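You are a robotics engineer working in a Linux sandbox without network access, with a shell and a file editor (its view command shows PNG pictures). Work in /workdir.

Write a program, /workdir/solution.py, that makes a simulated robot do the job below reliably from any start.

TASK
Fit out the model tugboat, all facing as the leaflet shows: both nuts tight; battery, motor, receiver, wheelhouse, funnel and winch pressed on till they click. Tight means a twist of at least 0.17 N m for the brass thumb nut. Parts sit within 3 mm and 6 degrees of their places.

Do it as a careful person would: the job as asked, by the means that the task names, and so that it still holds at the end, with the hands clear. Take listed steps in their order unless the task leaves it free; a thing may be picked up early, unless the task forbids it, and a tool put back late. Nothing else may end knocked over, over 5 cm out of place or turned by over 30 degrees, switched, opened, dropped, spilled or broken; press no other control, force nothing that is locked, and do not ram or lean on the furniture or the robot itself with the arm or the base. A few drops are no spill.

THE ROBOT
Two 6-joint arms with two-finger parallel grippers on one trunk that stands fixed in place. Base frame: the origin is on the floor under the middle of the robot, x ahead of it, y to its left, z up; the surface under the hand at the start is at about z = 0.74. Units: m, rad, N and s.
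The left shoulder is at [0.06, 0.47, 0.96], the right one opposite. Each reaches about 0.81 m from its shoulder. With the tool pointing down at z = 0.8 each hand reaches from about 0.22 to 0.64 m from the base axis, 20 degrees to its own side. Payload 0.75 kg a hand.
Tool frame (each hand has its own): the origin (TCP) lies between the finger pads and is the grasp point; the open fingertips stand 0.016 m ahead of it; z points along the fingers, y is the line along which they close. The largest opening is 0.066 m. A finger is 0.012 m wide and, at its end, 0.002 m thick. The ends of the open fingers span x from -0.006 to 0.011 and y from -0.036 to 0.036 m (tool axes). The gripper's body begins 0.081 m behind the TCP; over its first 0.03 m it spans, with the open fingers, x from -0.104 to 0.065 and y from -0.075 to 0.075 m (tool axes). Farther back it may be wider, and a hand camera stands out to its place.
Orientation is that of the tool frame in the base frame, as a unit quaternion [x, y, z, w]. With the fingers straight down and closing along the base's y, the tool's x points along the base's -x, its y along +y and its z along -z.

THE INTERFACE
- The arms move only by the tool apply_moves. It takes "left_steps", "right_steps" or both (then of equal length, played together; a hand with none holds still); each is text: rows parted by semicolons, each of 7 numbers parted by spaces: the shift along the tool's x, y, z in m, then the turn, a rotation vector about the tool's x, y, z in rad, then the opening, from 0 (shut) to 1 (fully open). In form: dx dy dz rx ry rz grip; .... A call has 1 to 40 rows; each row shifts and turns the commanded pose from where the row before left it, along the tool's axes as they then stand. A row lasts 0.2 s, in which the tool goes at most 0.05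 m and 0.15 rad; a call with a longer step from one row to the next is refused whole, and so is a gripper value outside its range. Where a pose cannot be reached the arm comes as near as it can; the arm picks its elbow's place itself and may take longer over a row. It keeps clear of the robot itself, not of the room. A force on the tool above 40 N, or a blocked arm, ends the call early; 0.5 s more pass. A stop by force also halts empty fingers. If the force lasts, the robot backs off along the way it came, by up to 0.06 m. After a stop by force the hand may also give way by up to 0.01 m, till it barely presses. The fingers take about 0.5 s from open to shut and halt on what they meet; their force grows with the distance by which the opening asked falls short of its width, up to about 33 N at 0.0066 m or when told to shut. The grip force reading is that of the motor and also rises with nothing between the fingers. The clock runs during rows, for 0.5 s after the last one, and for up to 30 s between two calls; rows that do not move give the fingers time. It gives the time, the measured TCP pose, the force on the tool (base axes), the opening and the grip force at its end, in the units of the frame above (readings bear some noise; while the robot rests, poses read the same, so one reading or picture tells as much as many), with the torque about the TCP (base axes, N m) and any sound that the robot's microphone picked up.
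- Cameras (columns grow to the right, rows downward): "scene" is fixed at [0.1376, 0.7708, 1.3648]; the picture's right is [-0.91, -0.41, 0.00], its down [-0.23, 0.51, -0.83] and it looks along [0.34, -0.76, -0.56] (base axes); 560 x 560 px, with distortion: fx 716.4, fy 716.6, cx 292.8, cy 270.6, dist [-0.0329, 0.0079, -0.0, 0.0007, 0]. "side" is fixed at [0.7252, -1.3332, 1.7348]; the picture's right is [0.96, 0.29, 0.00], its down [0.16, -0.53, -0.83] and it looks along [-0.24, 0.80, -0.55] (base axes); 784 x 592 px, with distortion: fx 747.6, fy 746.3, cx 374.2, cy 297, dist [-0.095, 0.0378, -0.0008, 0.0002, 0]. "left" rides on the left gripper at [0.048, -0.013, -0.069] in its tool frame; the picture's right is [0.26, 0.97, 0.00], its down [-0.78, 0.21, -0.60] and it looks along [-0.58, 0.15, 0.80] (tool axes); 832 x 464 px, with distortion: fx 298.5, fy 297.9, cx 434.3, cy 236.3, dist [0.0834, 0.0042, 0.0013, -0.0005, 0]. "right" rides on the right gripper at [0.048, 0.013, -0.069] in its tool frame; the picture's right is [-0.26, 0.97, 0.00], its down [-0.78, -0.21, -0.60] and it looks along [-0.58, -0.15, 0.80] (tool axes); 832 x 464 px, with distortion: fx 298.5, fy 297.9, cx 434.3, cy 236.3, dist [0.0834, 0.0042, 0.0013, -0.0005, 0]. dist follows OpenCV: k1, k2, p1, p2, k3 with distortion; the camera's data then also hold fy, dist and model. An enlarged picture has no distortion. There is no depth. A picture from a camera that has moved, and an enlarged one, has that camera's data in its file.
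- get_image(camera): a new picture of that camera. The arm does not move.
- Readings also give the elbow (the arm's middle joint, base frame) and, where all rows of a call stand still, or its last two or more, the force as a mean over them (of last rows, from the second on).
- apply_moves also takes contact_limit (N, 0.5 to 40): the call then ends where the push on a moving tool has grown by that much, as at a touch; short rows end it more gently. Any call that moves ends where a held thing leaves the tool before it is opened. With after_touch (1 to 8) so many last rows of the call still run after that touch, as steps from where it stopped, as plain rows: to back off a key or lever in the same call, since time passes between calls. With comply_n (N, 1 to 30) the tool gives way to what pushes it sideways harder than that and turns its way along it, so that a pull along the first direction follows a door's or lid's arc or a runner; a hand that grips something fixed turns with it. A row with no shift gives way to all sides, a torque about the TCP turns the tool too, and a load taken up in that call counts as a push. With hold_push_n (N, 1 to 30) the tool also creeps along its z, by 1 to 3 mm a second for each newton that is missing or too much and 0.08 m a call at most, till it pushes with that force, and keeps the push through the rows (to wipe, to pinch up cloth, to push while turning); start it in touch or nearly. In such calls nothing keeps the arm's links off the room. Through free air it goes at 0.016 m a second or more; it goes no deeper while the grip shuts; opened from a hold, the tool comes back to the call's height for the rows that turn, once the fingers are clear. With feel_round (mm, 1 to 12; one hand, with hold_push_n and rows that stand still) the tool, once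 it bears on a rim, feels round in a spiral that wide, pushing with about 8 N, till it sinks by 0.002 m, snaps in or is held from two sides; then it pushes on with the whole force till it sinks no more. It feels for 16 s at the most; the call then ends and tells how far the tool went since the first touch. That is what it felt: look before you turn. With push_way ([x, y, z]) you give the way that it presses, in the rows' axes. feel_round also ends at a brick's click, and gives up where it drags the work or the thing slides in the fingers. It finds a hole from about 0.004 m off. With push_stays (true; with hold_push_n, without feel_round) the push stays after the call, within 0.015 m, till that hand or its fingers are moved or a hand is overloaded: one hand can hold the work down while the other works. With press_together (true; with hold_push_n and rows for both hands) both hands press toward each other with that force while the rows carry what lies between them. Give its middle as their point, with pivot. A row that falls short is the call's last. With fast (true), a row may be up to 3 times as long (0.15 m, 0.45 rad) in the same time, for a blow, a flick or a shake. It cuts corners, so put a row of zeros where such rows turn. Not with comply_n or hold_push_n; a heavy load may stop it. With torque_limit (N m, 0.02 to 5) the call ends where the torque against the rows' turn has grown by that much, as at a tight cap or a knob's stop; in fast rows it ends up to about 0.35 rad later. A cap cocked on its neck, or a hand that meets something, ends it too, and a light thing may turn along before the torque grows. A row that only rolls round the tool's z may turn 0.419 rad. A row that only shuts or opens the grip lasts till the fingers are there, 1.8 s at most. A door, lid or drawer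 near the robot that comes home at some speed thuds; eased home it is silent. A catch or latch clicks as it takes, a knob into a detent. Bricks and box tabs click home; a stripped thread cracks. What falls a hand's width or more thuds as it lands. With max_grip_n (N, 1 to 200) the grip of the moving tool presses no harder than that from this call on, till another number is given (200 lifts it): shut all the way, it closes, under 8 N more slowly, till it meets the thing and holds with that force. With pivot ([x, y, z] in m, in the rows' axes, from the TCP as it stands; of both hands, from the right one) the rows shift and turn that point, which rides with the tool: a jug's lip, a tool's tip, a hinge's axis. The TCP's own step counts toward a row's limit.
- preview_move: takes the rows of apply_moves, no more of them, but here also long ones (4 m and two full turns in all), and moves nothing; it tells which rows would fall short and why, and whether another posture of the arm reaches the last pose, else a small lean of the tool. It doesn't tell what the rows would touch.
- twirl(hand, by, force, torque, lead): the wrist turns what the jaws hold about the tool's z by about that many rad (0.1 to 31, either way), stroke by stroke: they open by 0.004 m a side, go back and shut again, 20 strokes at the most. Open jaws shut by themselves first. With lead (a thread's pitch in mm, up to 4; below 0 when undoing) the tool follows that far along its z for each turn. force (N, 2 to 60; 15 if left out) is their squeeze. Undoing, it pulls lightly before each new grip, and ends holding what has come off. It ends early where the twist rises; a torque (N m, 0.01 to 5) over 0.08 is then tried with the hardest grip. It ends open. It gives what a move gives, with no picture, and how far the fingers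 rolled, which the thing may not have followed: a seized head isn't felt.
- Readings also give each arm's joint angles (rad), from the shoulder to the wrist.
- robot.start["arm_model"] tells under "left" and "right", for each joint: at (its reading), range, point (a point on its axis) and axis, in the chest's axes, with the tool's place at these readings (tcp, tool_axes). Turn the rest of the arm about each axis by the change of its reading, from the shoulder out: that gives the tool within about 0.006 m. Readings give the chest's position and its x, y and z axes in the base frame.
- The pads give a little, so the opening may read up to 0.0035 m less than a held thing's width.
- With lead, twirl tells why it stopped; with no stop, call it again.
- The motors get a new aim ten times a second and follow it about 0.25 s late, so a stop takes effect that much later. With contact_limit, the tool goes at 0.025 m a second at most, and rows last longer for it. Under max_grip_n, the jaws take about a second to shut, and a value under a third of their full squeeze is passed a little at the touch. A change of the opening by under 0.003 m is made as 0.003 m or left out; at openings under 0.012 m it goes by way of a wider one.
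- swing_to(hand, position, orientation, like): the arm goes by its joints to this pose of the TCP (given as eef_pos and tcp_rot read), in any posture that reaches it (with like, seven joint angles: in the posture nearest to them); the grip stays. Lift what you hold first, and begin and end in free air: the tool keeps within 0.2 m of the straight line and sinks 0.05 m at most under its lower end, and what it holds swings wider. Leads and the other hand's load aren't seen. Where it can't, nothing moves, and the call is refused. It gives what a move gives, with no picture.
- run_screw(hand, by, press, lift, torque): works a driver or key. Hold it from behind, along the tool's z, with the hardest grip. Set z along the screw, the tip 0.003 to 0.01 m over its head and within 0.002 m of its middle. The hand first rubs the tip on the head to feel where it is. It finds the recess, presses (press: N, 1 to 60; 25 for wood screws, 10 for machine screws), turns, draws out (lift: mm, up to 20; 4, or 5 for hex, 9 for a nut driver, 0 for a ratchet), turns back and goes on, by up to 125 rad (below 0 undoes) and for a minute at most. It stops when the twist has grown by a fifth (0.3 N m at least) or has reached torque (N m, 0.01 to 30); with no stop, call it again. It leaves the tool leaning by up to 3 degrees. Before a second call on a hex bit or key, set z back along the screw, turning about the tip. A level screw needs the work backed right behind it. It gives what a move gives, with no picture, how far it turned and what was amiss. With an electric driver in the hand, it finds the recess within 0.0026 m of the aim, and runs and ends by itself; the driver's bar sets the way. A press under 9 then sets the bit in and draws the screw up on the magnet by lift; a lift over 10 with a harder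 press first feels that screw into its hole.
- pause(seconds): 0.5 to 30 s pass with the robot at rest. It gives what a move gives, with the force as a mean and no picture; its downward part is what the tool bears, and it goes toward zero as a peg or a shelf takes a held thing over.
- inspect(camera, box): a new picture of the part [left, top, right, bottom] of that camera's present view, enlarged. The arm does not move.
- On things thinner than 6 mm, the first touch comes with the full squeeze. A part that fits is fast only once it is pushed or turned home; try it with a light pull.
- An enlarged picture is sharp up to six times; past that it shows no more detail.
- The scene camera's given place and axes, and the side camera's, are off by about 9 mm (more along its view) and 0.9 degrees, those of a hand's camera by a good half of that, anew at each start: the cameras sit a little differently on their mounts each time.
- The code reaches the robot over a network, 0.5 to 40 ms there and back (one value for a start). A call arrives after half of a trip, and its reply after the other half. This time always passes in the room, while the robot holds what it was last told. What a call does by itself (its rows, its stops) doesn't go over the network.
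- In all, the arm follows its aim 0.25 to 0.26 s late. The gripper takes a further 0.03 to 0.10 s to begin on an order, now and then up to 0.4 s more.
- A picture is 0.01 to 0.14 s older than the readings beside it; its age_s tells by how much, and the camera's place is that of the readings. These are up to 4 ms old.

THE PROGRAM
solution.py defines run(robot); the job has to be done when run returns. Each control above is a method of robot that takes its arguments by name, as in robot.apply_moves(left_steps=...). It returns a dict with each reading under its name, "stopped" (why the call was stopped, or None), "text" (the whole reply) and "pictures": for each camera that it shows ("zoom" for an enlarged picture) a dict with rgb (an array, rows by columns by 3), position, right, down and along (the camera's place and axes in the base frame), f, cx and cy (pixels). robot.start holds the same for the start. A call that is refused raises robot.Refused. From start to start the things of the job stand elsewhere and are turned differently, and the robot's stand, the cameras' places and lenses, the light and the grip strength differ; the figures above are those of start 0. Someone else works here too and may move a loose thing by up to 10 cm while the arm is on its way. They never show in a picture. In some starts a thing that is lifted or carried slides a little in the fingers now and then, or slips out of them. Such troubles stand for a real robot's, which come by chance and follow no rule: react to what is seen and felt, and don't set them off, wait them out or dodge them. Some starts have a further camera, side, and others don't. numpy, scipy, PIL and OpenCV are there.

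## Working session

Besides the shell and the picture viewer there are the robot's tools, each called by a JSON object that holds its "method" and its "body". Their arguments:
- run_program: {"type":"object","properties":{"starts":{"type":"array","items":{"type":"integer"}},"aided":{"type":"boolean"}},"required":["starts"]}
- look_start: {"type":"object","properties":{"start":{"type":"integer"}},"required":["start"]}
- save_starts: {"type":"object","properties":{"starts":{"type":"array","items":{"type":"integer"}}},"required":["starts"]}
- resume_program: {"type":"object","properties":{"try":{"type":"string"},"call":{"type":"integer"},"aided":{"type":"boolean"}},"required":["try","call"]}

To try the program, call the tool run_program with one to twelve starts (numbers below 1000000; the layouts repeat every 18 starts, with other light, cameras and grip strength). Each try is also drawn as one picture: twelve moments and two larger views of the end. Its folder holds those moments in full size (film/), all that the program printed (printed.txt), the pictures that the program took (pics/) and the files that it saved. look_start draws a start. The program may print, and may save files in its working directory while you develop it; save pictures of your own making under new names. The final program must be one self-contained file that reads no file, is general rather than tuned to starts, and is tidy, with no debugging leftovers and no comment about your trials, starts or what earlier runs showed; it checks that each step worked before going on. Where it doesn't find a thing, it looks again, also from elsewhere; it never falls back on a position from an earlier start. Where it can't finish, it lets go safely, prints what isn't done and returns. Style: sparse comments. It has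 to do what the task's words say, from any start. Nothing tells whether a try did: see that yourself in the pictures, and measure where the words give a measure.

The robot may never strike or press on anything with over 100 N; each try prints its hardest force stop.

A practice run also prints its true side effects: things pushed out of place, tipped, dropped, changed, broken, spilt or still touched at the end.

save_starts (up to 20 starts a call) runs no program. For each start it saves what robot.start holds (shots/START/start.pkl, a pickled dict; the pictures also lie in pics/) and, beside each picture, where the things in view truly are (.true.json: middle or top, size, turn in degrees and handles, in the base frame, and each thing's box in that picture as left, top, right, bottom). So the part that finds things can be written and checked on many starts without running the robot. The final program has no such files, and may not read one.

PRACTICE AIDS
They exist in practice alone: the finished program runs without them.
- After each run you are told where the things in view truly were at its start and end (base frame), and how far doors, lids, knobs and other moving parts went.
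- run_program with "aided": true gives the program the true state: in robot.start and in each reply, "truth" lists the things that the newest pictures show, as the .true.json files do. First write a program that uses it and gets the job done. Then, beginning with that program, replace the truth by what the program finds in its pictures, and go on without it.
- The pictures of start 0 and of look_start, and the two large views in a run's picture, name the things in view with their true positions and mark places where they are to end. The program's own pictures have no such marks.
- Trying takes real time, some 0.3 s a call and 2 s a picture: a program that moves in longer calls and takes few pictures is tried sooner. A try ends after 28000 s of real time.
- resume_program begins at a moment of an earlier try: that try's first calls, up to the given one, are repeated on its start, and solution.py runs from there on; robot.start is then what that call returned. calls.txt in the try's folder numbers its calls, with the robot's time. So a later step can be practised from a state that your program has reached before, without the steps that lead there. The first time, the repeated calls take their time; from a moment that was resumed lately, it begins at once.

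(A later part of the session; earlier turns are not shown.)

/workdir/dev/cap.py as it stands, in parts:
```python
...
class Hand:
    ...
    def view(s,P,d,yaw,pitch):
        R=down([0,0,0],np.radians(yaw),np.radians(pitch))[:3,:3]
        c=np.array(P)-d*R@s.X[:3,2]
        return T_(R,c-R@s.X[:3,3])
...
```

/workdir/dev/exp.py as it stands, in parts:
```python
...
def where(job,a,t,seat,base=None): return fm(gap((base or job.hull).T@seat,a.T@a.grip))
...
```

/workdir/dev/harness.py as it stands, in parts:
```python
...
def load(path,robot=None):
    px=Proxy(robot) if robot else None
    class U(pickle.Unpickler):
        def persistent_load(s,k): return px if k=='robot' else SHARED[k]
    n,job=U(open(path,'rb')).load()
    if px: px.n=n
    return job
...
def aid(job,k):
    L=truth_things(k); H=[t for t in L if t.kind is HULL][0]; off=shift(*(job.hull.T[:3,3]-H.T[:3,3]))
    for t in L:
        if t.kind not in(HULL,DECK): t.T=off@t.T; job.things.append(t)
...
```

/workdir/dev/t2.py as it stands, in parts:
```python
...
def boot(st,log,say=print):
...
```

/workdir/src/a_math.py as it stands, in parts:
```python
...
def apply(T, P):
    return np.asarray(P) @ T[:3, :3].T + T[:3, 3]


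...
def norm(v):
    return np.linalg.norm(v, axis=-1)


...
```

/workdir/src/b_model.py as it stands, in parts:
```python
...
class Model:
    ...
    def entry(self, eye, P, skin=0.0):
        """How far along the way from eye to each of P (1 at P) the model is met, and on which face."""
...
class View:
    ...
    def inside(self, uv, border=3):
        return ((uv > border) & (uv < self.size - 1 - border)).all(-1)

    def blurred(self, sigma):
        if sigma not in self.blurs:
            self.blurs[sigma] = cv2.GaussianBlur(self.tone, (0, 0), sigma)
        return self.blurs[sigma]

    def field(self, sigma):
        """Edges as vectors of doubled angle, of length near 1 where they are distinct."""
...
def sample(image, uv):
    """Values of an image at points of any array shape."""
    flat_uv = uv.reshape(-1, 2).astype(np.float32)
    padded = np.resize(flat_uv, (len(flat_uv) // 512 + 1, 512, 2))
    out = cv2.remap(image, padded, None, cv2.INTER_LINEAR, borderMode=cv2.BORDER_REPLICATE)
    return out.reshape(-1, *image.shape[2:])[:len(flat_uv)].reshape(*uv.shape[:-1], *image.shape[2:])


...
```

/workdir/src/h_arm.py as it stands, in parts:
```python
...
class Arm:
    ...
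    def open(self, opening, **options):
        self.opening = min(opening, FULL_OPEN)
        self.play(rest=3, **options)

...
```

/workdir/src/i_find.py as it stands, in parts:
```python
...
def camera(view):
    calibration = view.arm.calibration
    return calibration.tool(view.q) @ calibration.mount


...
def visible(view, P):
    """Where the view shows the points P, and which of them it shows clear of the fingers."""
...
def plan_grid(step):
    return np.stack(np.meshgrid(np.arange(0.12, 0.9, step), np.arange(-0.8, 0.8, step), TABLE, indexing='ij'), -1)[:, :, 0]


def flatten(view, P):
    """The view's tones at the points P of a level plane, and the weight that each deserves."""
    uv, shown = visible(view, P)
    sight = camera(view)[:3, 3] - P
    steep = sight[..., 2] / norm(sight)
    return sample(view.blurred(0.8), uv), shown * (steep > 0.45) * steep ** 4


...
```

{"method": "run_program", "body": {"starts": [0,1,2,3,4,5,6,7,8], "aided": true}}

```text
start 0: the program ran to its end; ended at 80 s after 44 calls; force stops 0; side effects: none; picture: runs/018_start0/film.png
truly, at the start (base frame, m): open tugboat hull middle [0.473, 0.038, 0.788], turned -96.0 degrees; green tugboat deck middle [0.31, 0.04, 0.754], turned -94.0 degrees; blue rudder servo middle [0.564, -0.173, 0.754], turned 40.0 degrees; ballast bar middle [0.611, -0.144, 0.748], turned -109.0 degrees; ballast bar middle [0.428, -0.24, 0.748], turned 72.0 degrees; yellow battery pack middle [0.283, 0.266, 0.754], turned 176.0 degrees; drive motor middle [0.604, 0.227, 0.755], turned 147.0 degrees; red radio receiver middle [0.525, 0.272, 0.748], turned 34.0 degrees; brass thumb nut middle [0.47, -0.18, 0.748], turned 79.0 degrees; brass thumb nut middle [0.254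, -0.175, 0.748], turned 144.0 degrees; white wheelhouse middle [0.377, 0.324, 0.762], turned -44.0 degrees; orange funnel middle [0.591, -0.271, 0.761], turned 119.0 degrees; towing winch middle [0.536, -0.232, 0.753], turned 12.0 degrees; capstan drum middle [0.443, -0.39, 0.778], turned -90.0 degrees; planked capstan base middle [0.453, -0.55, 0.798], turned -90.0 degrees
truly, at the end (base frame, m): open tugboat hull middle [0.473, 0.038, 0.788], turned -96.0 degrees; green tugboat deck middle [0.31, 0.04, 0.754], turned -94.0 degrees; blue rudder servo middle [0.564, -0.173, 0.754], turned 40.0 degrees; ballast bar middle [0.611, -0.144, 0.748], turned -109.0 degrees; ballast bar middle [0.428, -0.24, 0.748], turned 72.0 degrees; yellow battery pack middle [0.283, 0.266, 0.754], turned 176.0 degrees; drive motor middle [0.604, 0.227, 0.755], turned 147.0 degrees; red radio receiver middle [0.525, 0.272, 0.748], turned 34.0 degrees; brass thumb nut middle [0.47, -0.18, 0.748], turned 79.0 degrees; brass thumb nut middle [0.254, -0.175, 0.748], turned 144.0 degrees; white wheelhouse middle [0.377, 0.324, 0.762], turned -44.0 degrees; orange funnel middle [0.591, -0.271, 0.761], turned 119.0 degrees; towing winch middle [0.536, -0.232, 0.753], turned 12.0 degrees; capstan drum middle [0.443, -0.39, 0.778], turned -90.0 degrees; brass crown nut middle [0.313, -0.58, 0.748], turned 90.0 degrees; planked capstan base middle [0.453, -0.55, 0.798], turned -90.0 degrees

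start 1: the program ran to its end; ended at 81 s after 44 calls; force stops 0; side effects: none; picture: runs/018_start1/film.png
truly, at the start (base frame, m): open tugboat hull middle [0.462, 0.078, 0.788], turned -91.0 degrees; green tugboat deck middle [0.281, 0.069, 0.754], turned -91.0 degrees; blue rudder servo middle [0.715, -0.284, 0.754], turned -17.0 degrees; ballast bar middle [0.569, 0.021, 0.748], turned 86.0 degrees; ballast bar middle [0.585, -0.119, 0.748], turned -122.0 degrees; yellow battery pack middle [0.33, 0.319, 0.754], turned 71.0 degrees; drive motor middle [0.439, 0.293, 0.755], turned -103.0 degrees; red radio receiver middle [0.611, 0.111, 0.748], turned 9.0 degrees; brass thumb nut middle [0.627, -0.216, 0.748], turned -80.0 degrees; brass thumb nut middle [0.362, -0.268, 0.748], turned -23.0 degrees; white wheelhouse middle [0.572, 0.32, 0.762], turned 18.0 degrees; orange funnel middle [0.409, -0.175, 0.761], turned -108.0 degrees; towing winch middle [0.54, -0.221, 0.753], turned 11.0 degrees; capstan drum middle [0.443, -0.39, 0.778], turned -90.0 degrees
truly, at the end (base frame, m): open tugboat hull middle [0.462, 0.078, 0.788], turned -91.0 degrees; green tugboat deck middle [0.281, 0.069, 0.754], turned -91.0 degrees; blue rudder servo middle [0.715, -0.284, 0.754], turned -17.0 degrees; ballast bar middle [0.569, 0.021, 0.748], turned 86.0 degrees; ballast bar middle [0.585, -0.119, 0.748], turned -122.0 degrees; yellow battery pack middle [0.33, 0.319, 0.754], turned 71.0 degrees; drive motor middle [0.439, 0.293, 0.755], turned -103.0 degrees; red radio receiver middle [0.611, 0.111, 0.748], turned 9.0 degrees; brass thumb nut middle [0.627, -0.216, 0.748], turned -80.0 degrees; brass thumb nut middle [0.362, -0.268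, 0.748], turned -23.0 degrees; white wheelhouse middle [0.572, 0.32, 0.762], turned 18.0 degrees; orange funnel middle [0.409, -0.175, 0.761], turned -108.0 degrees; towing winch middle [0.54, -0.221, 0.753], turned 11.0 degrees; capstan drum middle [0.443, -0.39, 0.778], turned -90.0 degrees; brass crown nut middle [0.313, -0.58, 0.748], turned 90.0 degrees; planked capstan base middle [0.453, -0.55, 0.798], turned -90.0 degrees

start 2: the program ran to its end; ended at 80 s after 44 calls; force stops 0; side effects: none; picture: runs/018_start2/film.png
truly, at the start (base frame, m): open tugboat hull middle [0.519, 0.167, 0.788], turned -88.0 degrees; green tugboat deck middle [0.357, 0.159, 0.754], turned -88.0 degrees; blue rudder servo middle [0.523, -0.207, 0.754], turned -27.0 degrees; ballast bar middle [0.591, -0.237, 0.748], turned -35.0 degrees; ballast bar middle [0.63, 0.138, 0.748], turned 61.0 degrees; yellow battery pack middle [0.614, 0.386, 0.754], turned -76.0 degrees; drive motor middle [0.49, 0.41, 0.755], turned -5.0 degrees; red radio receiver middle [0.659, 0.218, 0.748], turned 153.0 degrees; brass thumb nut middle [0.663, -0.062, 0.748], turned -127.0 degrees; brass thumb nut middle [0.405, -0.087, 0.748], turned -17.0 degrees; white wheelhouse middle [0.349, 0.406, 0.762], turned 152.0 degrees; orange funnel middle [0.641, 0.078, 0.761], turned -70.0 degrees; towing winch middle [0.383, -0.238, 0.753], turned -174.0 degrees; capstan drum middle [0.493, -0.29, 0.778], turned -90.0 degrees
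truly, at the end (base frame, m): open tugboat hull middle [0.519, 0.167, 0.788], turned -88.0 degrees; green tugboat deck middle [0.357, 0.159, 0.754], turned -88.0 degrees; blue rudder servo middle [0.523, -0.207, 0.754], turned -27.0 degrees; ballast bar middle [0.591, -0.237, 0.748], turned -35.0 degrees; ballast bar middle [0.63, 0.138, 0.748], turned 61.0 degrees; yellow battery pack middle [0.614, 0.386, 0.754], turned -76.0 degrees; drive motor middle [0.49, 0.41, 0.755], turned -5.0 degrees; red radio receiver middle [0.659, 0.218, 0.748], turned 153.0 degrees; brass thumb nut middle [0.663, -0.062, 0.748], turned -127.0 degrees; brass thumb nut middle [0.405, -0.087, 0.748], turned -17.0 degrees; white wheelhouse middle [0.349, 0.406, 0.762], turned 152.0 degrees; orange funnel middle [0.641, 0.078, 0.761], turned -70.0 degrees; towing winch middle [0.383, -0.238, 0.753], turned -174.0 degrees; capstan drum middle [0.493, -0.29, 0.778], turned -90.0 degrees; brass crown nut middle [0.363, -0.48, 0.748], turned 90.0 degrees; planked capstan base middle [0.503, -0.45, 0.798], turned -90.0 degrees

start 3: the program ran to its end; ended at 80 s after 44 calls; force stops 0; side effects: none; picture: runs/018_start3/film.png
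truly, at the start (base frame, m): open tugboat hull middle [0.468, 0.161, 0.788], turned -90.0 degrees; green tugboat deck middle [0.299, 0.108, 0.754], turned 85.0 degrees; blue rudder servo middle [0.638, 0.065, 0.754], turned -110.0 degrees; ballast bar middle [0.412, -0.048, 0.748], turned -86.0 degrees; ballast bar middle [0.632, -0.06, 0.748], turned 33.0 degrees; yellow battery pack middle [0.531, 0.362, 0.754], turned 7.0 degrees; drive motor middle [0.569, 0.27, 0.755], turned -96.0 degrees; red radio receiver middle [0.593, 0.02, 0.748], turned -72.0 degrees; brass thumb nut middle [0.527, -0.199, 0.748], turned -48.0 degrees; brass thumb nut middle [0.322, -0.16, 0.748], turned 84.0 degrees; white wheelhouse middle [0.319, 0.332, 0.762], turned -64.0 degrees; orange funnel middle [0.501, -0.112, 0.761], turned 6.0 degrees; towing winch middle [0.459, -0.038, 0.753], turned 62.0 degrees; capstan drum middle [0.443, -0.29, 0.778], turned -90.0 degrees; planked capstan base middle [0.453, -0.45, 0.798], turned -90.0 degrees; brass crown nut middle [0.313, -0.48, 0.748], turned 90.0 degrees
truly, at the end (base frame, m): open tugboat hull middle [0.468, 0.161, 0.788], turned -90.0 degrees; green tugboat deck middle [0.299, 0.108, 0.754], turned 85.0 degrees; blue rudder servo middle [0.638, 0.065, 0.754], turned -110.0 degrees; ballast bar middle [0.412, -0.048, 0.748], turned -86.0 degrees; ballast bar middle [0.632, -0.06, 0.748], turned 33.0 degrees; yellow battery pack middle [0.531, 0.362, 0.754], turned 7.0 degrees; drive motor middle [0.569, 0.27, 0.755], turned -96.0 degrees; red radio receiver middle [0.593, 0.02, 0.748], turned -72.0 degrees; brass thumb nut middle [0.527, -0.199, 0.748], turned -48.0 degrees; brass thumb nut middle [0.322, -0.16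, 0.748], turned 84.0 degrees; white wheelhouse middle [0.319, 0.332, 0.762], turned -64.0 degrees; orange funnel middle [0.501, -0.112, 0.761], turned 6.0 degrees; towing winch middle [0.459, -0.038, 0.753], turned 62.0 degrees; capstan drum middle [0.443, -0.29, 0.778], turned -90.0 degrees; brass crown nut middle [0.313, -0.48, 0.748], turned 90.0 degrees; planked capstan base middle [0.453, -0.45, 0.798], turned -90.0 degrees

start 4: the program ran to its end; ended at 82 s after 44 calls; force stops 0; side effects: none; picture: runs/018_start4/film.png
truly, at the start (base frame, m): open tugboat hull middle [0.483, 0.145, 0.788], turned -89.0 degrees; green tugboat deck middle [0.314, 0.12, 0.754], turned -96.0 degrees; blue rudder servo middle [0.577, -0.004, 0.754], turned -99.0 degrees; ballast bar middle [0.495, -0.081, 0.748], turned -131.0 degrees; ballast bar middle [0.59, 0.069, 0.748], turned -133.0 degrees; yellow battery pack middle [0.486, 0.38, 0.754], turned -109.0 degrees; drive motor middle [0.591, 0.203, 0.755], turned 117.0 degrees; red radio receiver middle [0.422, 0.349, 0.748], turned 94.0 degrees; brass thumb nut middle [0.306, -0.163, 0.748], turned -49.0 degrees; brass thumb nut middle [0.592, -0.123, 0.748], turned 141.0 degrees; white wheelhouse middle [0.299, 0.364, 0.762], turned -95.0 degrees; orange funnel middle [0.591, -0.066, 0.761], turned -119.0 degrees; towing winch middle [0.567, -0.245, 0.753], turned -166.0 degrees; capstan drum middle [0.443, -0.29, 0.778], turned -90.0 degrees; planked capstan base middle [0.453, -0.45, 0.798], turned -90.0 degrees
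truly, at the end (base frame, m): open tugboat hull middle [0.483, 0.145, 0.788], turned -89.0 degrees; green tugboat deck middle [0.314, 0.12, 0.754], turned -96.0 degrees; blue rudder servo middle [0.577, -0.004, 0.754], turned -99.0 degrees; ballast bar middle [0.495, -0.081, 0.748], turned -131.0 degrees; ballast bar middle [0.59, 0.069, 0.748], turned -133.0 degrees; yellow battery pack middle [0.486, 0.38, 0.754], turned -109.0 degrees; drive motor middle [0.591, 0.203, 0.755], turned 117.0 degrees; red radio receiver middle [0.422, 0.349, 0.748], turned 94.0 degrees; brass thumb nut middle [0.306, -0.163, 0.748], turned -49.0 degrees; brass thumb nut middle [0.592, -0.123, 0.748], turned 141.0 degrees; white wheelhouse middle [0.299, 0.364, 0.762], turned -95.0 degrees; orange funnel middle [0.591, -0.066, 0.761], turned -119.0 degrees; towing winch middle [0.567, -0.245, 0.753], turned -166.0 degrees; capstan drum middle [0.443, -0.29, 0.778], turned -90.0 degrees; brass crown nut middle [0.313, -0.48, 0.748], turned 90.0 degrees; planked capstan base middle [0.453, -0.45, 0.798], turned -90.0 degrees

start 5: the program ran to its end; ended at 81 s after 44 calls; force stops 0; side effects: none; picture: runs/018_start5/film.png
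truly, at the start (base frame, m): open tugboat hull middle [0.474, 0.096, 0.788], turned -94.0 degrees; green tugboat deck middle [0.299, 0.121, 0.754], turned -90.0 degrees; blue rudder servo middle [0.365, -0.274, 0.754], turned -8.0 degrees; ballast bar middle [0.617, -0.105, 0.748], turned 56.0 degrees; ballast bar middle [0.584, -0.02, 0.748], turned -73.0 degrees; yellow battery pack middle [0.607, 0.152, 0.754], turned -121.0 degrees; drive motor middle [0.524, 0.364, 0.755], turned -67.0 degrees; red radio receiver middle [0.615, 0.331, 0.748], turned -11.0 degrees; brass thumb nut middle [0.563, -0.231, 0.748], turned -55.0 degrees; brass thumb nut middle [0.335, -0.135, 0.748], turned -30.0 degrees; white wheelhouse middle [0.391, 0.352, 0.762], turned -69.0 degrees; orange funnel middle [0.269, -0.159, 0.761], turned 133.0 degrees; towing winch middle [0.518, -0.132, 0.753], turned 74.0 degrees; capstan drum middle [0.443, -0.34, 0.778], turned -90.0 degrees
truly, at the end (base frame, m): open tugboat hull middle [0.474, 0.096, 0.788], turned -94.0 degrees; green tugboat deck middle [0.299, 0.121, 0.754], turned -90.0 degrees; blue rudder servo middle [0.365, -0.274, 0.754], turned -8.0 degrees; ballast bar middle [0.617, -0.105, 0.748], turned 56.0 degrees; ballast bar middle [0.584, -0.02, 0.748], turned -73.0 degrees; yellow battery pack middle [0.607, 0.152, 0.754], turned -121.0 degrees; drive motor middle [0.524, 0.364, 0.755], turned -67.0 degrees; red radio receiver middle [0.615, 0.331, 0.748], turned -11.0 degrees; brass thumb nut middle [0.563, -0.231, 0.748], turned -55.0 degrees; brass thumb nut middle [0.335, -0.135, 0.748], turned -30.0 degrees; white wheelhouse middle [0.391, 0.352, 0.762], turned -69.0 degrees; orange funnel middle [0.269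, -0.159, 0.761], turned 133.0 degrees; towing winch middle [0.518, -0.132, 0.753], turned 74.0 degrees; capstan drum middle [0.443, -0.34, 0.778], turned -90.0 degrees; brass crown nut middle [0.313, -0.53, 0.748], turned 90.0 degrees; planked capstan base middle [0.453, -0.5, 0.798], turned -90.0 degrees

start 6: the program ran to its end; ended at 82 s after 44 calls; force stops 0; side effects: none; picture: runs/018_start6/film.png
truly, at the start (base frame, m): open tugboat hull middle [0.451, 0.183, 0.788], turned 89.0 degrees; green tugboat deck middle [0.301, 0.186, 0.754], turned -92.0 degrees; blue rudder servo middle [0.563, -0.081, 0.754], turned 61.0 degrees; ballast bar middle [0.462, -0.142, 0.748], turned 9.0 degrees; ballast bar middle [0.541, -0.025, 0.748], turned 56.0 degrees; yellow battery pack middle [0.618, 0.174, 0.754], turned 78.0 degrees; drive motor middle [0.569, 0.258, 0.755], turned 30.0 degrees; red radio receiver middle [0.648, 0.427, 0.748], turned -126.0 degrees; brass thumb nut middle [0.502, -0.239, 0.748], turned 6.0 degrees; brass thumb nut middle [0.583, 0.115, 0.748], turned 172.0 degrees; white wheelhouse middle [0.273, 0.436, 0.762], turned -95.0 degrees; orange funnel middle [0.604, -0.011, 0.761], turned 98.0 degrees; towing winch middle [0.365, -0.076, 0.753], turned 96.0 degrees; capstan drum middle [0.443, -0.29, 0.778], turned -90.0 degrees; tugboat leaflet middle [0.753, 0.119, 0.873], turned -90.0 degrees
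truly, at the end (base frame, m): open tugboat hull middle [0.451, 0.183, 0.788], turned 89.0 degrees; green tugboat deck middle [0.301, 0.186, 0.754], turned -92.0 degrees; blue rudder servo middle [0.563, -0.081, 0.754], turned 61.0 degrees; ballast bar middle [0.462, -0.142, 0.748], turned 9.0 degrees; ballast bar middle [0.541, -0.025, 0.748], turned 56.0 degrees; yellow battery pack middle [0.618, 0.174, 0.754], turned 78.0 degrees; drive motor middle [0.569, 0.258, 0.755], turned 30.0 degrees; red radio receiver middle [0.648, 0.427, 0.748], turned -126.0 degrees; brass thumb nut middle [0.502, -0.239, 0.748], turned 6.0 degrees; brass thumb nut middle [0.583, 0.115, 0.748], turned 172.0 degrees; white wheelhouse middle [0.273, 0.436, 0.762], turned -95.0 degrees; orange funnel middle [0.604, -0.011, 0.761], turned 98.0 degrees; towing winch middle [0.365, -0.076, 0.753], turned 96.0 degrees; capstan drum middle [0.443, -0.29, 0.778], turned -90.0 degrees; brass crown nut middle [0.313, -0.48, 0.748], turned 90.0 degrees; planked capstan base middle [0.453, -0.45, 0.798], turned -90.0 degrees

start 7: the program ran to its end; ended at 81 s after 44 calls; force stops 0; side effects: none; picture: runs/018_start7/film.png
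truly, at the start (base frame, m): open tugboat hull middle [0.534, 0.239, 0.788], turned 84.0 degrees; green tugboat deck middle [0.311, 0.162, 0.754], turned -90.0 degrees; blue rudder servo middle [0.509, -0.255, 0.754], turned -79.0 degrees; ballast bar middle [0.502, -0.117, 0.748], turned 2.0 degrees; ballast bar middle [0.416, 0.189, 0.748], turned 117.0 degrees; yellow battery pack middle [0.415, 0.339, 0.754], turned -120.0 degrees; drive motor middle [0.507, 0.452, 0.755], turned 59.0 degrees; red radio receiver middle [0.244, 0.375, 0.748], turned 143.0 degrees; brass thumb nut middle [0.451, -0.014, 0.748], turned 142.0 degrees; brass thumb nut middle [0.576, 0.029, 0.748], turned 145.0 degrees; white wheelhouse middle [0.352, 0.421, 0.762], turned -110.0 degrees; orange funnel middle [0.409, 0.041, 0.761], turned 59.0 degrees; towing winch middle [0.302, -0.097, 0.753], turned -101.0 degrees; capstan drum middle [0.443, -0.29, 0.778], turned -90.0 degrees; planked capstan base middle [0.453, -0.45, 0.798], turned -90.0 degrees; brass crown nut middle [0.313, -0.48, 0.748], turned 90.0 degrees
truly, at the end (base frame, m): open tugboat hull middle [0.534, 0.239, 0.788], turned 84.0 degrees; green tugboat deck middle [0.311, 0.162, 0.754], turned -90.0 degrees; blue rudder servo middle [0.509, -0.255, 0.754], turned -79.0 degrees; ballast bar middle [0.502, -0.117, 0.748], turned 2.0 degrees; ballast bar middle [0.416, 0.189, 0.748], turned 117.0 degrees; yellow battery pack middle [0.415, 0.339, 0.754], turned -120.0 degrees; drive motor middle [0.507, 0.452, 0.755], turned 59.0 degrees; red radio receiver middle [0.244, 0.375, 0.748], turned 143.0 degrees; brass thumb nut middle [0.451, -0.014, 0.748], turned 142.0 degrees; brass thumb nut middle [0.576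, 0.029, 0.748], turned 145.0 degrees; white wheelhouse middle [0.352, 0.421, 0.762], turned -110.0 degrees; orange funnel middle [0.409, 0.041, 0.761], turned 59.0 degrees; towing winch middle [0.302, -0.097, 0.753], turned -101.0 degrees; capstan drum middle [0.443, -0.29, 0.778], turned -90.0 degrees; brass crown nut middle [0.313, -0.48, 0.748], turned 90.0 degrees; planked capstan base middle [0.453, -0.45, 0.798], turned -90.0 degrees

start 8: the program ran to its end; ended at 80 s after 44 calls; force stops 0; side effects: none; picture: runs/018_start8/film.png
truly, at the start (base frame, m): open tugboat hull middle [0.476, 0.198, 0.788], turned -97.0 degrees; green tugboat deck middle [0.314, 0.127, 0.754], turned -88.0 degrees; blue rudder servo middle [0.34, -0.093, 0.754], turned 9.0 degrees; ballast bar middle [0.455, 0.001, 0.748], turned 14.0 degrees; ballast bar middle [0.35, -0.176, 0.748], turned 59.0 degrees; yellow battery pack middle [0.55, 0.413, 0.754], turned -42.0 degrees; drive motor middle [0.611, 0.062, 0.755], turned 175.0 degrees; red radio receiver middle [0.362, 0.418, 0.748], turned 43.0 degrees; brass thumb nut middle [0.435, -0.104, 0.748], turned -127.0 degrees; brass thumb nut middle [0.59, -0.18, 0.748], turned -145.0 degrees; white wheelhouse middle [0.294, 0.348, 0.762], turned 66.0 degrees; orange funnel middle [0.62, -0.02, 0.761], turned -111.0 degrees; towing winch middle [0.445, -0.049, 0.753], turned -57.0 degrees; capstan drum middle [0.443, -0.29, 0.778], turned -90.0 degrees; planked capstan base middle [0.453, -0.45, 0.798], turned -90.0 degrees; brass crown nut middle [0.313, -0.48, 0.748], turned 90.0 degrees
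truly, at the end (base frame, m): open tugboat hull middle [0.476, 0.198, 0.788], turned -97.0 degrees; green tugboat deck middle [0.314, 0.127, 0.754], turned -88.0 degrees; blue rudder servo middle [0.34, -0.093, 0.754], turned 9.0 degrees; ballast bar middle [0.455, 0.001, 0.748], turned 14.0 degrees; ballast bar middle [0.35, -0.176, 0.748], turned 59.0 degrees; yellow battery pack middle [0.55, 0.413, 0.754], turned -42.0 degrees; drive motor middle [0.611, 0.062, 0.755], turned 175.0 degrees; red radio receiver middle [0.362, 0.418, 0.748], turned 43.0 degrees; brass thumb nut middle [0.435, -0.104, 0.748], turned -127.0 degrees; brass thumb nut middle [0.59, -0.18, 0.748], turned -145.0 degrees; white wheelhouse middle [0.294, 0.348, 0.762], turned 66.0 degrees; orange funnel middle [0.62, -0.02, 0.761], turned -111.0 degrees; towing winch middle [0.445, -0.049, 0.753], turned -57.0 degrees; capstan drum middle [0.443, -0.29, 0.778], turned -90.0 degrees; brass crown nut middle [0.313, -0.48, 0.748], turned 90.0 degrees; planked capstan base middle [0.453, -0.45, 0.798], turned -90.0 degrees
```

```bash
cd /workdir; tail -qn4 runs/018_start*/log.txt | grep -v checkpoint; grep -h -i -o '"name": "[a-z ]*leaflet"[^}]*' shots/6/pics/*.true.json | head -2; python3 - <<'E'
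import json,glob
for f in glob.glob('shots/*/pics/*.true.json'):
    for t in json.load(open(f))['things']:
        if 'leaflet' in t['name']: print(f,{k:v for k,v in t.items() if k!='box'})
E
cat > dev/d1.py <<'E'
from harness import *
ims=[]
for k in (1,2,6):
    job=load(f'runs/018_start{k}/boot.pkl'); P=plan_grid(.002)
    tot=0;W=1e-6;cnt=0
    for v in job.views:
        t,w=flatten(v,P); tot=tot+t*w[...,None]; W=W+w; cnt=cnt+(w>0)
    im=np.clip(np.exp(tot/W[...,None])-24,0,255).astype(np.uint8)[::-1,::-1,::-1]
    ims.append(im)
cv2.imwrite('v/a.png',np.vstack(ims))
E
python3 dev/d1.py
```

```text
hull [ 2.7   2.8   0.    0.    0.   -0.51]
deck [1.81 2.42 0.   0.   0.   0.29]
time 93.76838994026184
hull [ 0.1  -4.08  0.    0.    0.   -0.2 ]
deck [-0.02 -4.18  0.    0.    0.    0.18]
time 94.61430525779724
hull [-4.3  -0.45  0.    0.    0.    0.35]
deck [-2.76 -0.17  0.    0.    0.    0.37]
time 84.64923405647278
hull [ 3.64  3.95  0.    0.    0.   -0.56]
deck [-1.45 -3.9   0.    0.    0.   -0.94]
time 92.80005049705505
hull [ 3.93 -4.84  0.    0.    0.   -0.12]
deck [ 3.91 -5.26  0.    0.    0.    0.05]
time 83.5838475227356
hull [-1.72 -1.64  0.    0.    0.   -0.03]
deck [-1.25 -1.16  0.    0.    0.    0.84]
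time 83.92811489105225
hull [-0.    3.7   0.    0.    0.    0.81]
deck [ 1.4  -3.21  0.    0.    0.    0.84]
time 84.59192728996277
hull [-4.02  5.22  0.    0.    0.   -0.51]
deck [ 2.56 -5.7   0.    0.    0.   -0.24]
time 92.42573499679565
hull [-0.94 -2.03  0.    0.    0.    0.21]
deck [ 0.88 -0.75  0.    0.    0.    1.03]
time 75.24610733985901
"name": "tugboat leaflet", "centre": [0.753, 0.119, 0.873], "size": [0.42, 0.193, 0.265], "yaw": -90.0, "tilt": 0, "foot_top_z": [0.74, 1.005], "box": [20, 244, 447, 504]
"name": "tugboat leaflet", "centre": [0.753, 0.119, 0.873], "size": [0.42, 0.193, 0.265], "yaw": -90.0, "tilt": 0, "foot_top_z": [0.74, 1.005], "box": [491, 265, 924, 513]
shots/13/pics/000_side.true.json {'name': 'tugboat leaflet', 'centre': [0.71, 0.158, 0.873], 'size': [0.42, 0.193, 0.265], 'yaw': -93.0, 'tilt': 0, 'foot_top_z': [0.74, 1.005]}
shots/13/pics/000_scene.true.json {'name': 'tugboat leaflet', 'centre': [0.71, 0.158, 0.873], 'size': [0.42, 0.193, 0.265], 'yaw': -93.0, 'tilt': 0, 'foot_top_z': [0.74, 1.005]}
shots/13/pics/000_right.true.json {'name': 'tugboat leaflet', 'centre': [0.71, 0.158, 0.873], 'size': [0.42, 0.193, 0.265], 'yaw': -93.0, 'tilt': 0, 'foot_top_z': [0.74, 1.005]}
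shots/13/pics/000_left.true.json {'name': 'tugboat leaflet', 'centre': [0.71, 0.158, 0.873], 'size': [0.42, 0.193, 0.265], 'yaw': -93.0, 'tilt': 0, 'foot_top_z': [0.74, 1.005]}
shots/6/pics/000_side.true.json {'name': 'tugboat leaflet', 'centre': [0.753, 0.119, 0.873], 'size': [0.42, 0.193, 0.265], 'yaw': -90.0, 'tilt': 0, 'foot_top_z': [0.74, 1.005]}
shots/6/pics/000_scene.true.json {'name': 'tugboat leaflet', 'centre': [0.753, 0.119, 0.873], 'size': [0.42, 0.193, 0.265], 'yaw': -90.0, 'tilt': 0, 'foot_top_z': [0.74, 1.005]}
shots/6/pics/000_right.true.json {'name': 'tugboat leaflet', 'centre': [0.753, 0.119, 0.873], 'size': [0.42, 0.193, 0.265], 'yaw': -90.0, 'tilt': 0, 'foot_top_z': [0.74, 1.005]}
shots/6/pics/000_left.true.json {'name': 'tugboat leaflet', 'centre': [0.753, 0.119, 0.873], 'size': [0.42, 0.193, 0.265], 'yaw': -90.0, 'tilt': 0, 'foot_top_z': [0.74, 1.005]}
shots/10/pics/000_side.true.json {'name': 'tugboat leaflet', 'centre': [0.765, 0.056, 0.873], 'size': [0.42, 0.193, 0.265], 'yaw': -92.0, 'tilt': 0, 'foot_top_z': [0.74, 1.005]}
shots/10/pics/000_scene.true.json {'name': 'tugboat leaflet', 'centre': [0.765, 0.056, 0.873], 'size': [0.42, 0.193, 0.265], 'yaw': -92.0, 'tilt': 0, 'foot_top_z': [0.74, 1.005]}
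shots/10/pics/000_right.true.json {'name': 'tugboat leaflet', 'centre': [0.765, 0.056, 0.873], 'size': [0.42, 0.193, 0.265], 'yaw': -92.0, 'tilt': 0, 'foot_top_z': [0.74, 1.005]}
shots/10/pics/000_left.true.json {'name': 'tugboat leaflet', 'centre': [0.765, 0.056, 0.873], 'size': [0.42, 0.193, 0.265], 'yaw': -92.0, 'tilt': 0, 'foot_top_z': [0.74, 1.005]}
shots/15/pics/000_side.true.json {'name': 'tugboat leaflet', 'centre': [0.756, 0.034, 0.873], 'size': [0.42, 0.193, 0.265], 'yaw': -92.0, 'tilt': 0, 'foot_top_z': [0.74, 1.005]}
shots/15/pics/000_scene.true.json {'name': 'tugboat leaflet', 'centre': [0.756, 0.034, 0.873], 'size': [0.42, 0.193, 0.265], 'yaw': -92.0, 'tilt': 0, 'foot_top_z': [0.74, 1.005]}
shots/15/pics/000_right.true.json {'name': 'tugboat leaflet', 'centre': [0.756, 0.034, 0.873], 'size': [0.42, 0.193, 0.265], 'yaw': -92.0, 'tilt': 0, 'foot_top_z': [0.74, 1.005]}
shots/15/pics/000_left.true.json {'name': 'tugboat leaflet', 'centre': [0.756, 0.034, 0.873], 'size': [0.42, 0.193, 0.265], 'yaw': -92.0, 'tilt': 0, 'foot_top_z': [0.74, 1.005]}
shots/12/pics/000_side.true.json {'name': 'tugboat leaflet', 'centre': [0.748, 0.111, 0.873], 'size': [0.42, 0.193, 0.265], 'yaw': -92.0, 'tilt': 0, 'foot_top_z': [0.74, 1.005]}
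shots/12/pics/000_scene.true.json {'name': 'tugboat leaflet', 'centre': [0.748, 0.111, 0.873], 'size': [0.42, 0.193, 0.265], 'yaw': -92.0, 'tilt': 0, 'foot_top_z': [0.74, 1.005]}
shots/12/pics/000_right.true.json {'name': 'tugboat leaflet', 'centre': [0.748, 0.111, 0.873], 'size': [0.42, 0.193, 0.265], 'yaw': -92.0, 'tilt': 0, 'foot_top_z': [0.74, 1.005]}
shots/12/pics/000_left.true.json {'name': 'tugboat leaflet', 'centre': [0.748, 0.111, 0.873], 'size': [0.42, 0.193, 0.265], 'yaw': -92.0, 'tilt': 0, 'foot_top_z': [0.74, 1.005]}
```

View /workdir/v/a.png

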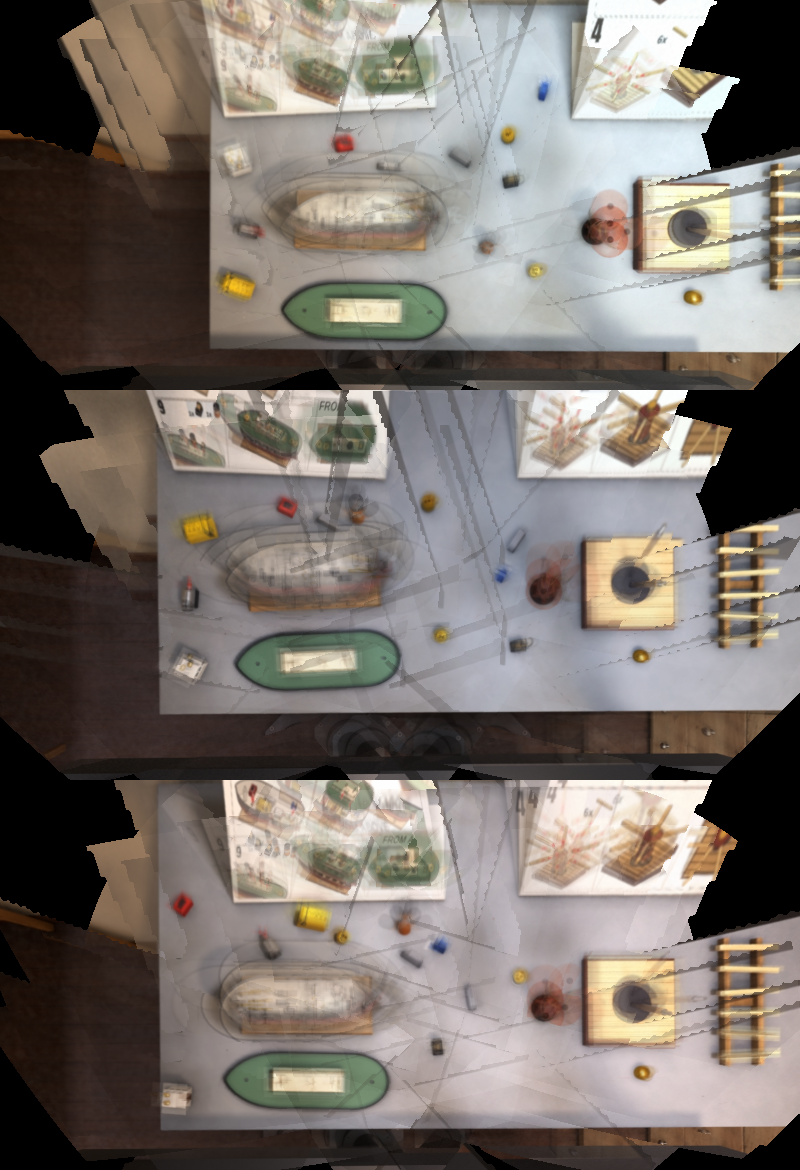

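```bash
cd /workdir; cat > dev/d2.py <<'E'
from harness import *
rows=[]
for k in (0,1,3,5,6,8):
    job=load(f'runs/018_start{k}/boot.pkl'); aid(job,k); row=[]
    for kind in (BAR,BATTERY,MOTOR,SERVO,RECEIVER,NUT,WHEELHOUSE,FUNNEL,WINCH):
      for t in [t for t in job.things if t.kind is kind]:
        p=t.T[:3,3]+UP*.01
        def q(v):
            uv,sh=visible(v,p[None]); s=camera(v)[:3,3]-p; b=inv(job.hull.T)
            return sh[0]*v.inside(uv,25)[0]*(HULL.model.entry(apply(b,camera(v)[:3,3]),apply(b,p[None]))[0][0]>1)/norm(s)
        v=max(job.views,key=q); uv=visible(v,p[None])[0][0]
        row.append(cv2.resize(cv2.getRectSubPix(v.rgb[:,:,::-1].copy(),(64,64),tuple(uv)),None,fx=2,fy=2,interpolation=cv2.INTER_CUBIC))
    row+= [row[0]*0]*(11-len(row)); rows.append(np.hstack(row))
cv2.imwrite('v/a.png',np.vstack(rows))
E
python3 dev/d2.py
```

```text
(no output)
```

View /workdir/v/a.png

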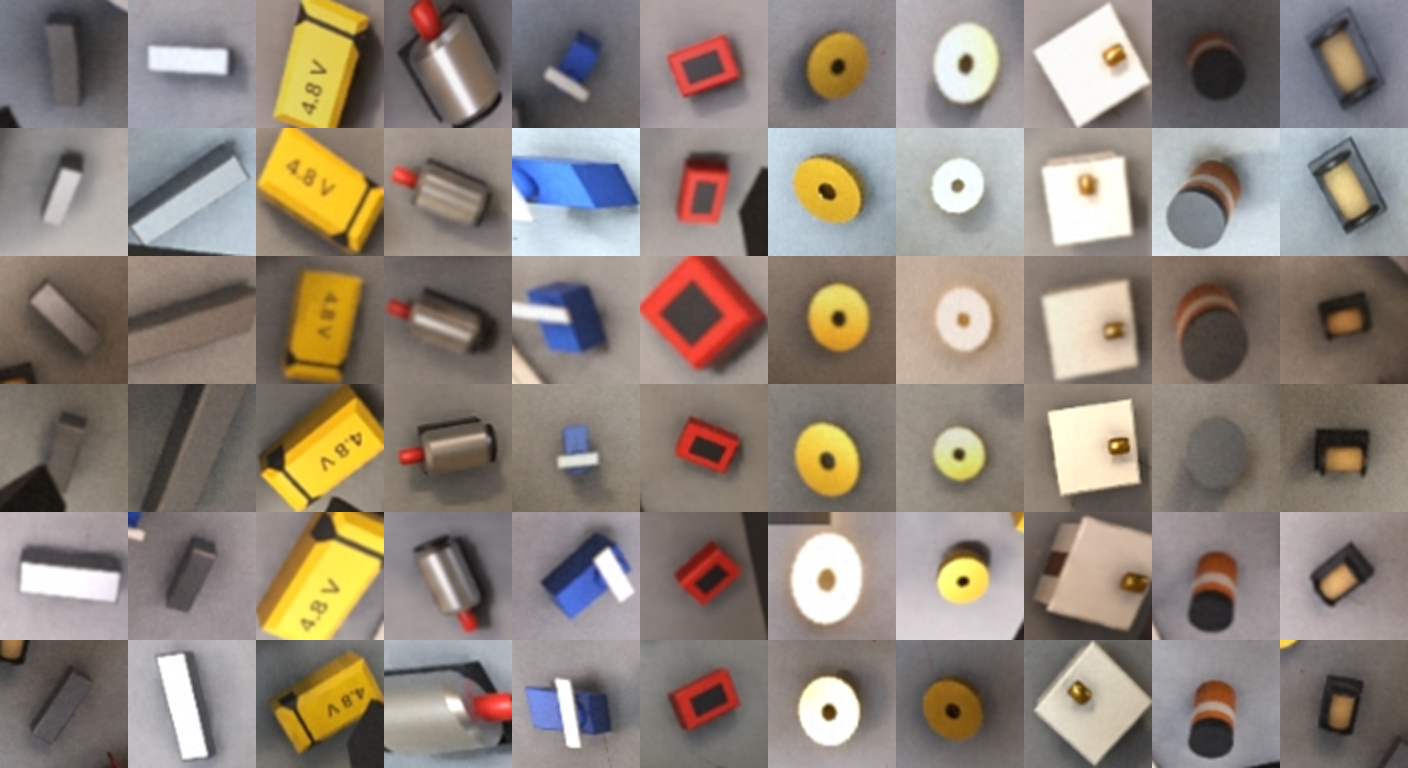

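```bash
cd /workdir; cat > dev/d3.py <<'E'
from harness import *
def shown(view,P,things):
    uv,ok=visible(view,P); eye=camera(view)[:3,3]
    for t in things:
        b=inv(t.T); Q=P[ok]; ok[ok]=t.model.entry(apply(b,eye),apply(b,Q),3*MM)[0]>1
    return uv,ok
def ground(view,things):
    P=plan_grid(.01); P=P[(P[...,0]>.22)&(P[...,0]<.62)&(abs(P[...,1])<.4)]
    uv,ok=shown(view,P,things); uv=uv[ok]
    small=cv2.resize(view.tone,None,fx=.125,fy=.125,interpolation=cv2.INTER_AREA)
    calm=cv2.resize(norm(view.field(0)),None,fx=.125,fy=.125,interpolation=cv2.INTER_AREA)<.1
    g=np.median(sample(view.blurred(1.6),uv),0)
    for _ in range(3):
        w=(calm*(odd(small-g)<.7)).astype(np.float32)[...,None]+1e-4
        g=cv2.GaussianBlur(w*small+1e-3*g,(0,0),6)/(cv2.GaussianBlur(w,(0,0),6)[...,None]+1e-3)
    return cv2.resize(g,tuple(view.size))
def odd(d):
    l=d.mean(-1); return np.hypot(norm(d-l[...,None])/.13,l/np.where(l>0,.4,.6))
def clutter(view,things):
    g=ground(view,things); c=np.maximum(odd(view.blurred(1.6)-g)**2,3*norm(view.field(0)))
    return cv2.morphologyEx(np.minimum(c,1).astype(np.float32),cv2.MORPH_CLOSE,np.ones((9,9))),g
if __name__=='__main__':
  ims=[]
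  for k in map(int,sys.argv[1:]):
    job=load(f'runs/018_start{k}/boot.pkl'); P=plan_grid(.003)+UP*.004; t0=time.time()
    tot=0;W=1e-6
    for v in job.views:
        c,g=clutter(v,job.things); uv,ok=shown(v,P,job.things); s=camera(v)[:3,3]-P; st=s[...,2]/norm(s); w=ok*(st>.45)*st**2
        tot=tot+w*sample(c,uv); W=W+w
    im=cv2.cvtColor((tot/W*255).astype(np.uint8),cv2.COLOR_GRAY2BGR); im[W<.01]=(120,0,0); print(time.time()-t0)
    ims.append(im[::-1,::-1])
  cv2.imwrite('v/a.png',np.vstack([np.hstack(ims[i:i+2]) for i in range(0,len(ims),2)]))
E
python3 dev/d3.py 0 1 2 3 5 6 7 8
```

```text
3.2042946815490723
2.7117254734039307
2.7454497814178467
2.787781000137329
2.635913133621216
2.5751235485076904
2.610258102416992
2.6534340381622314
```

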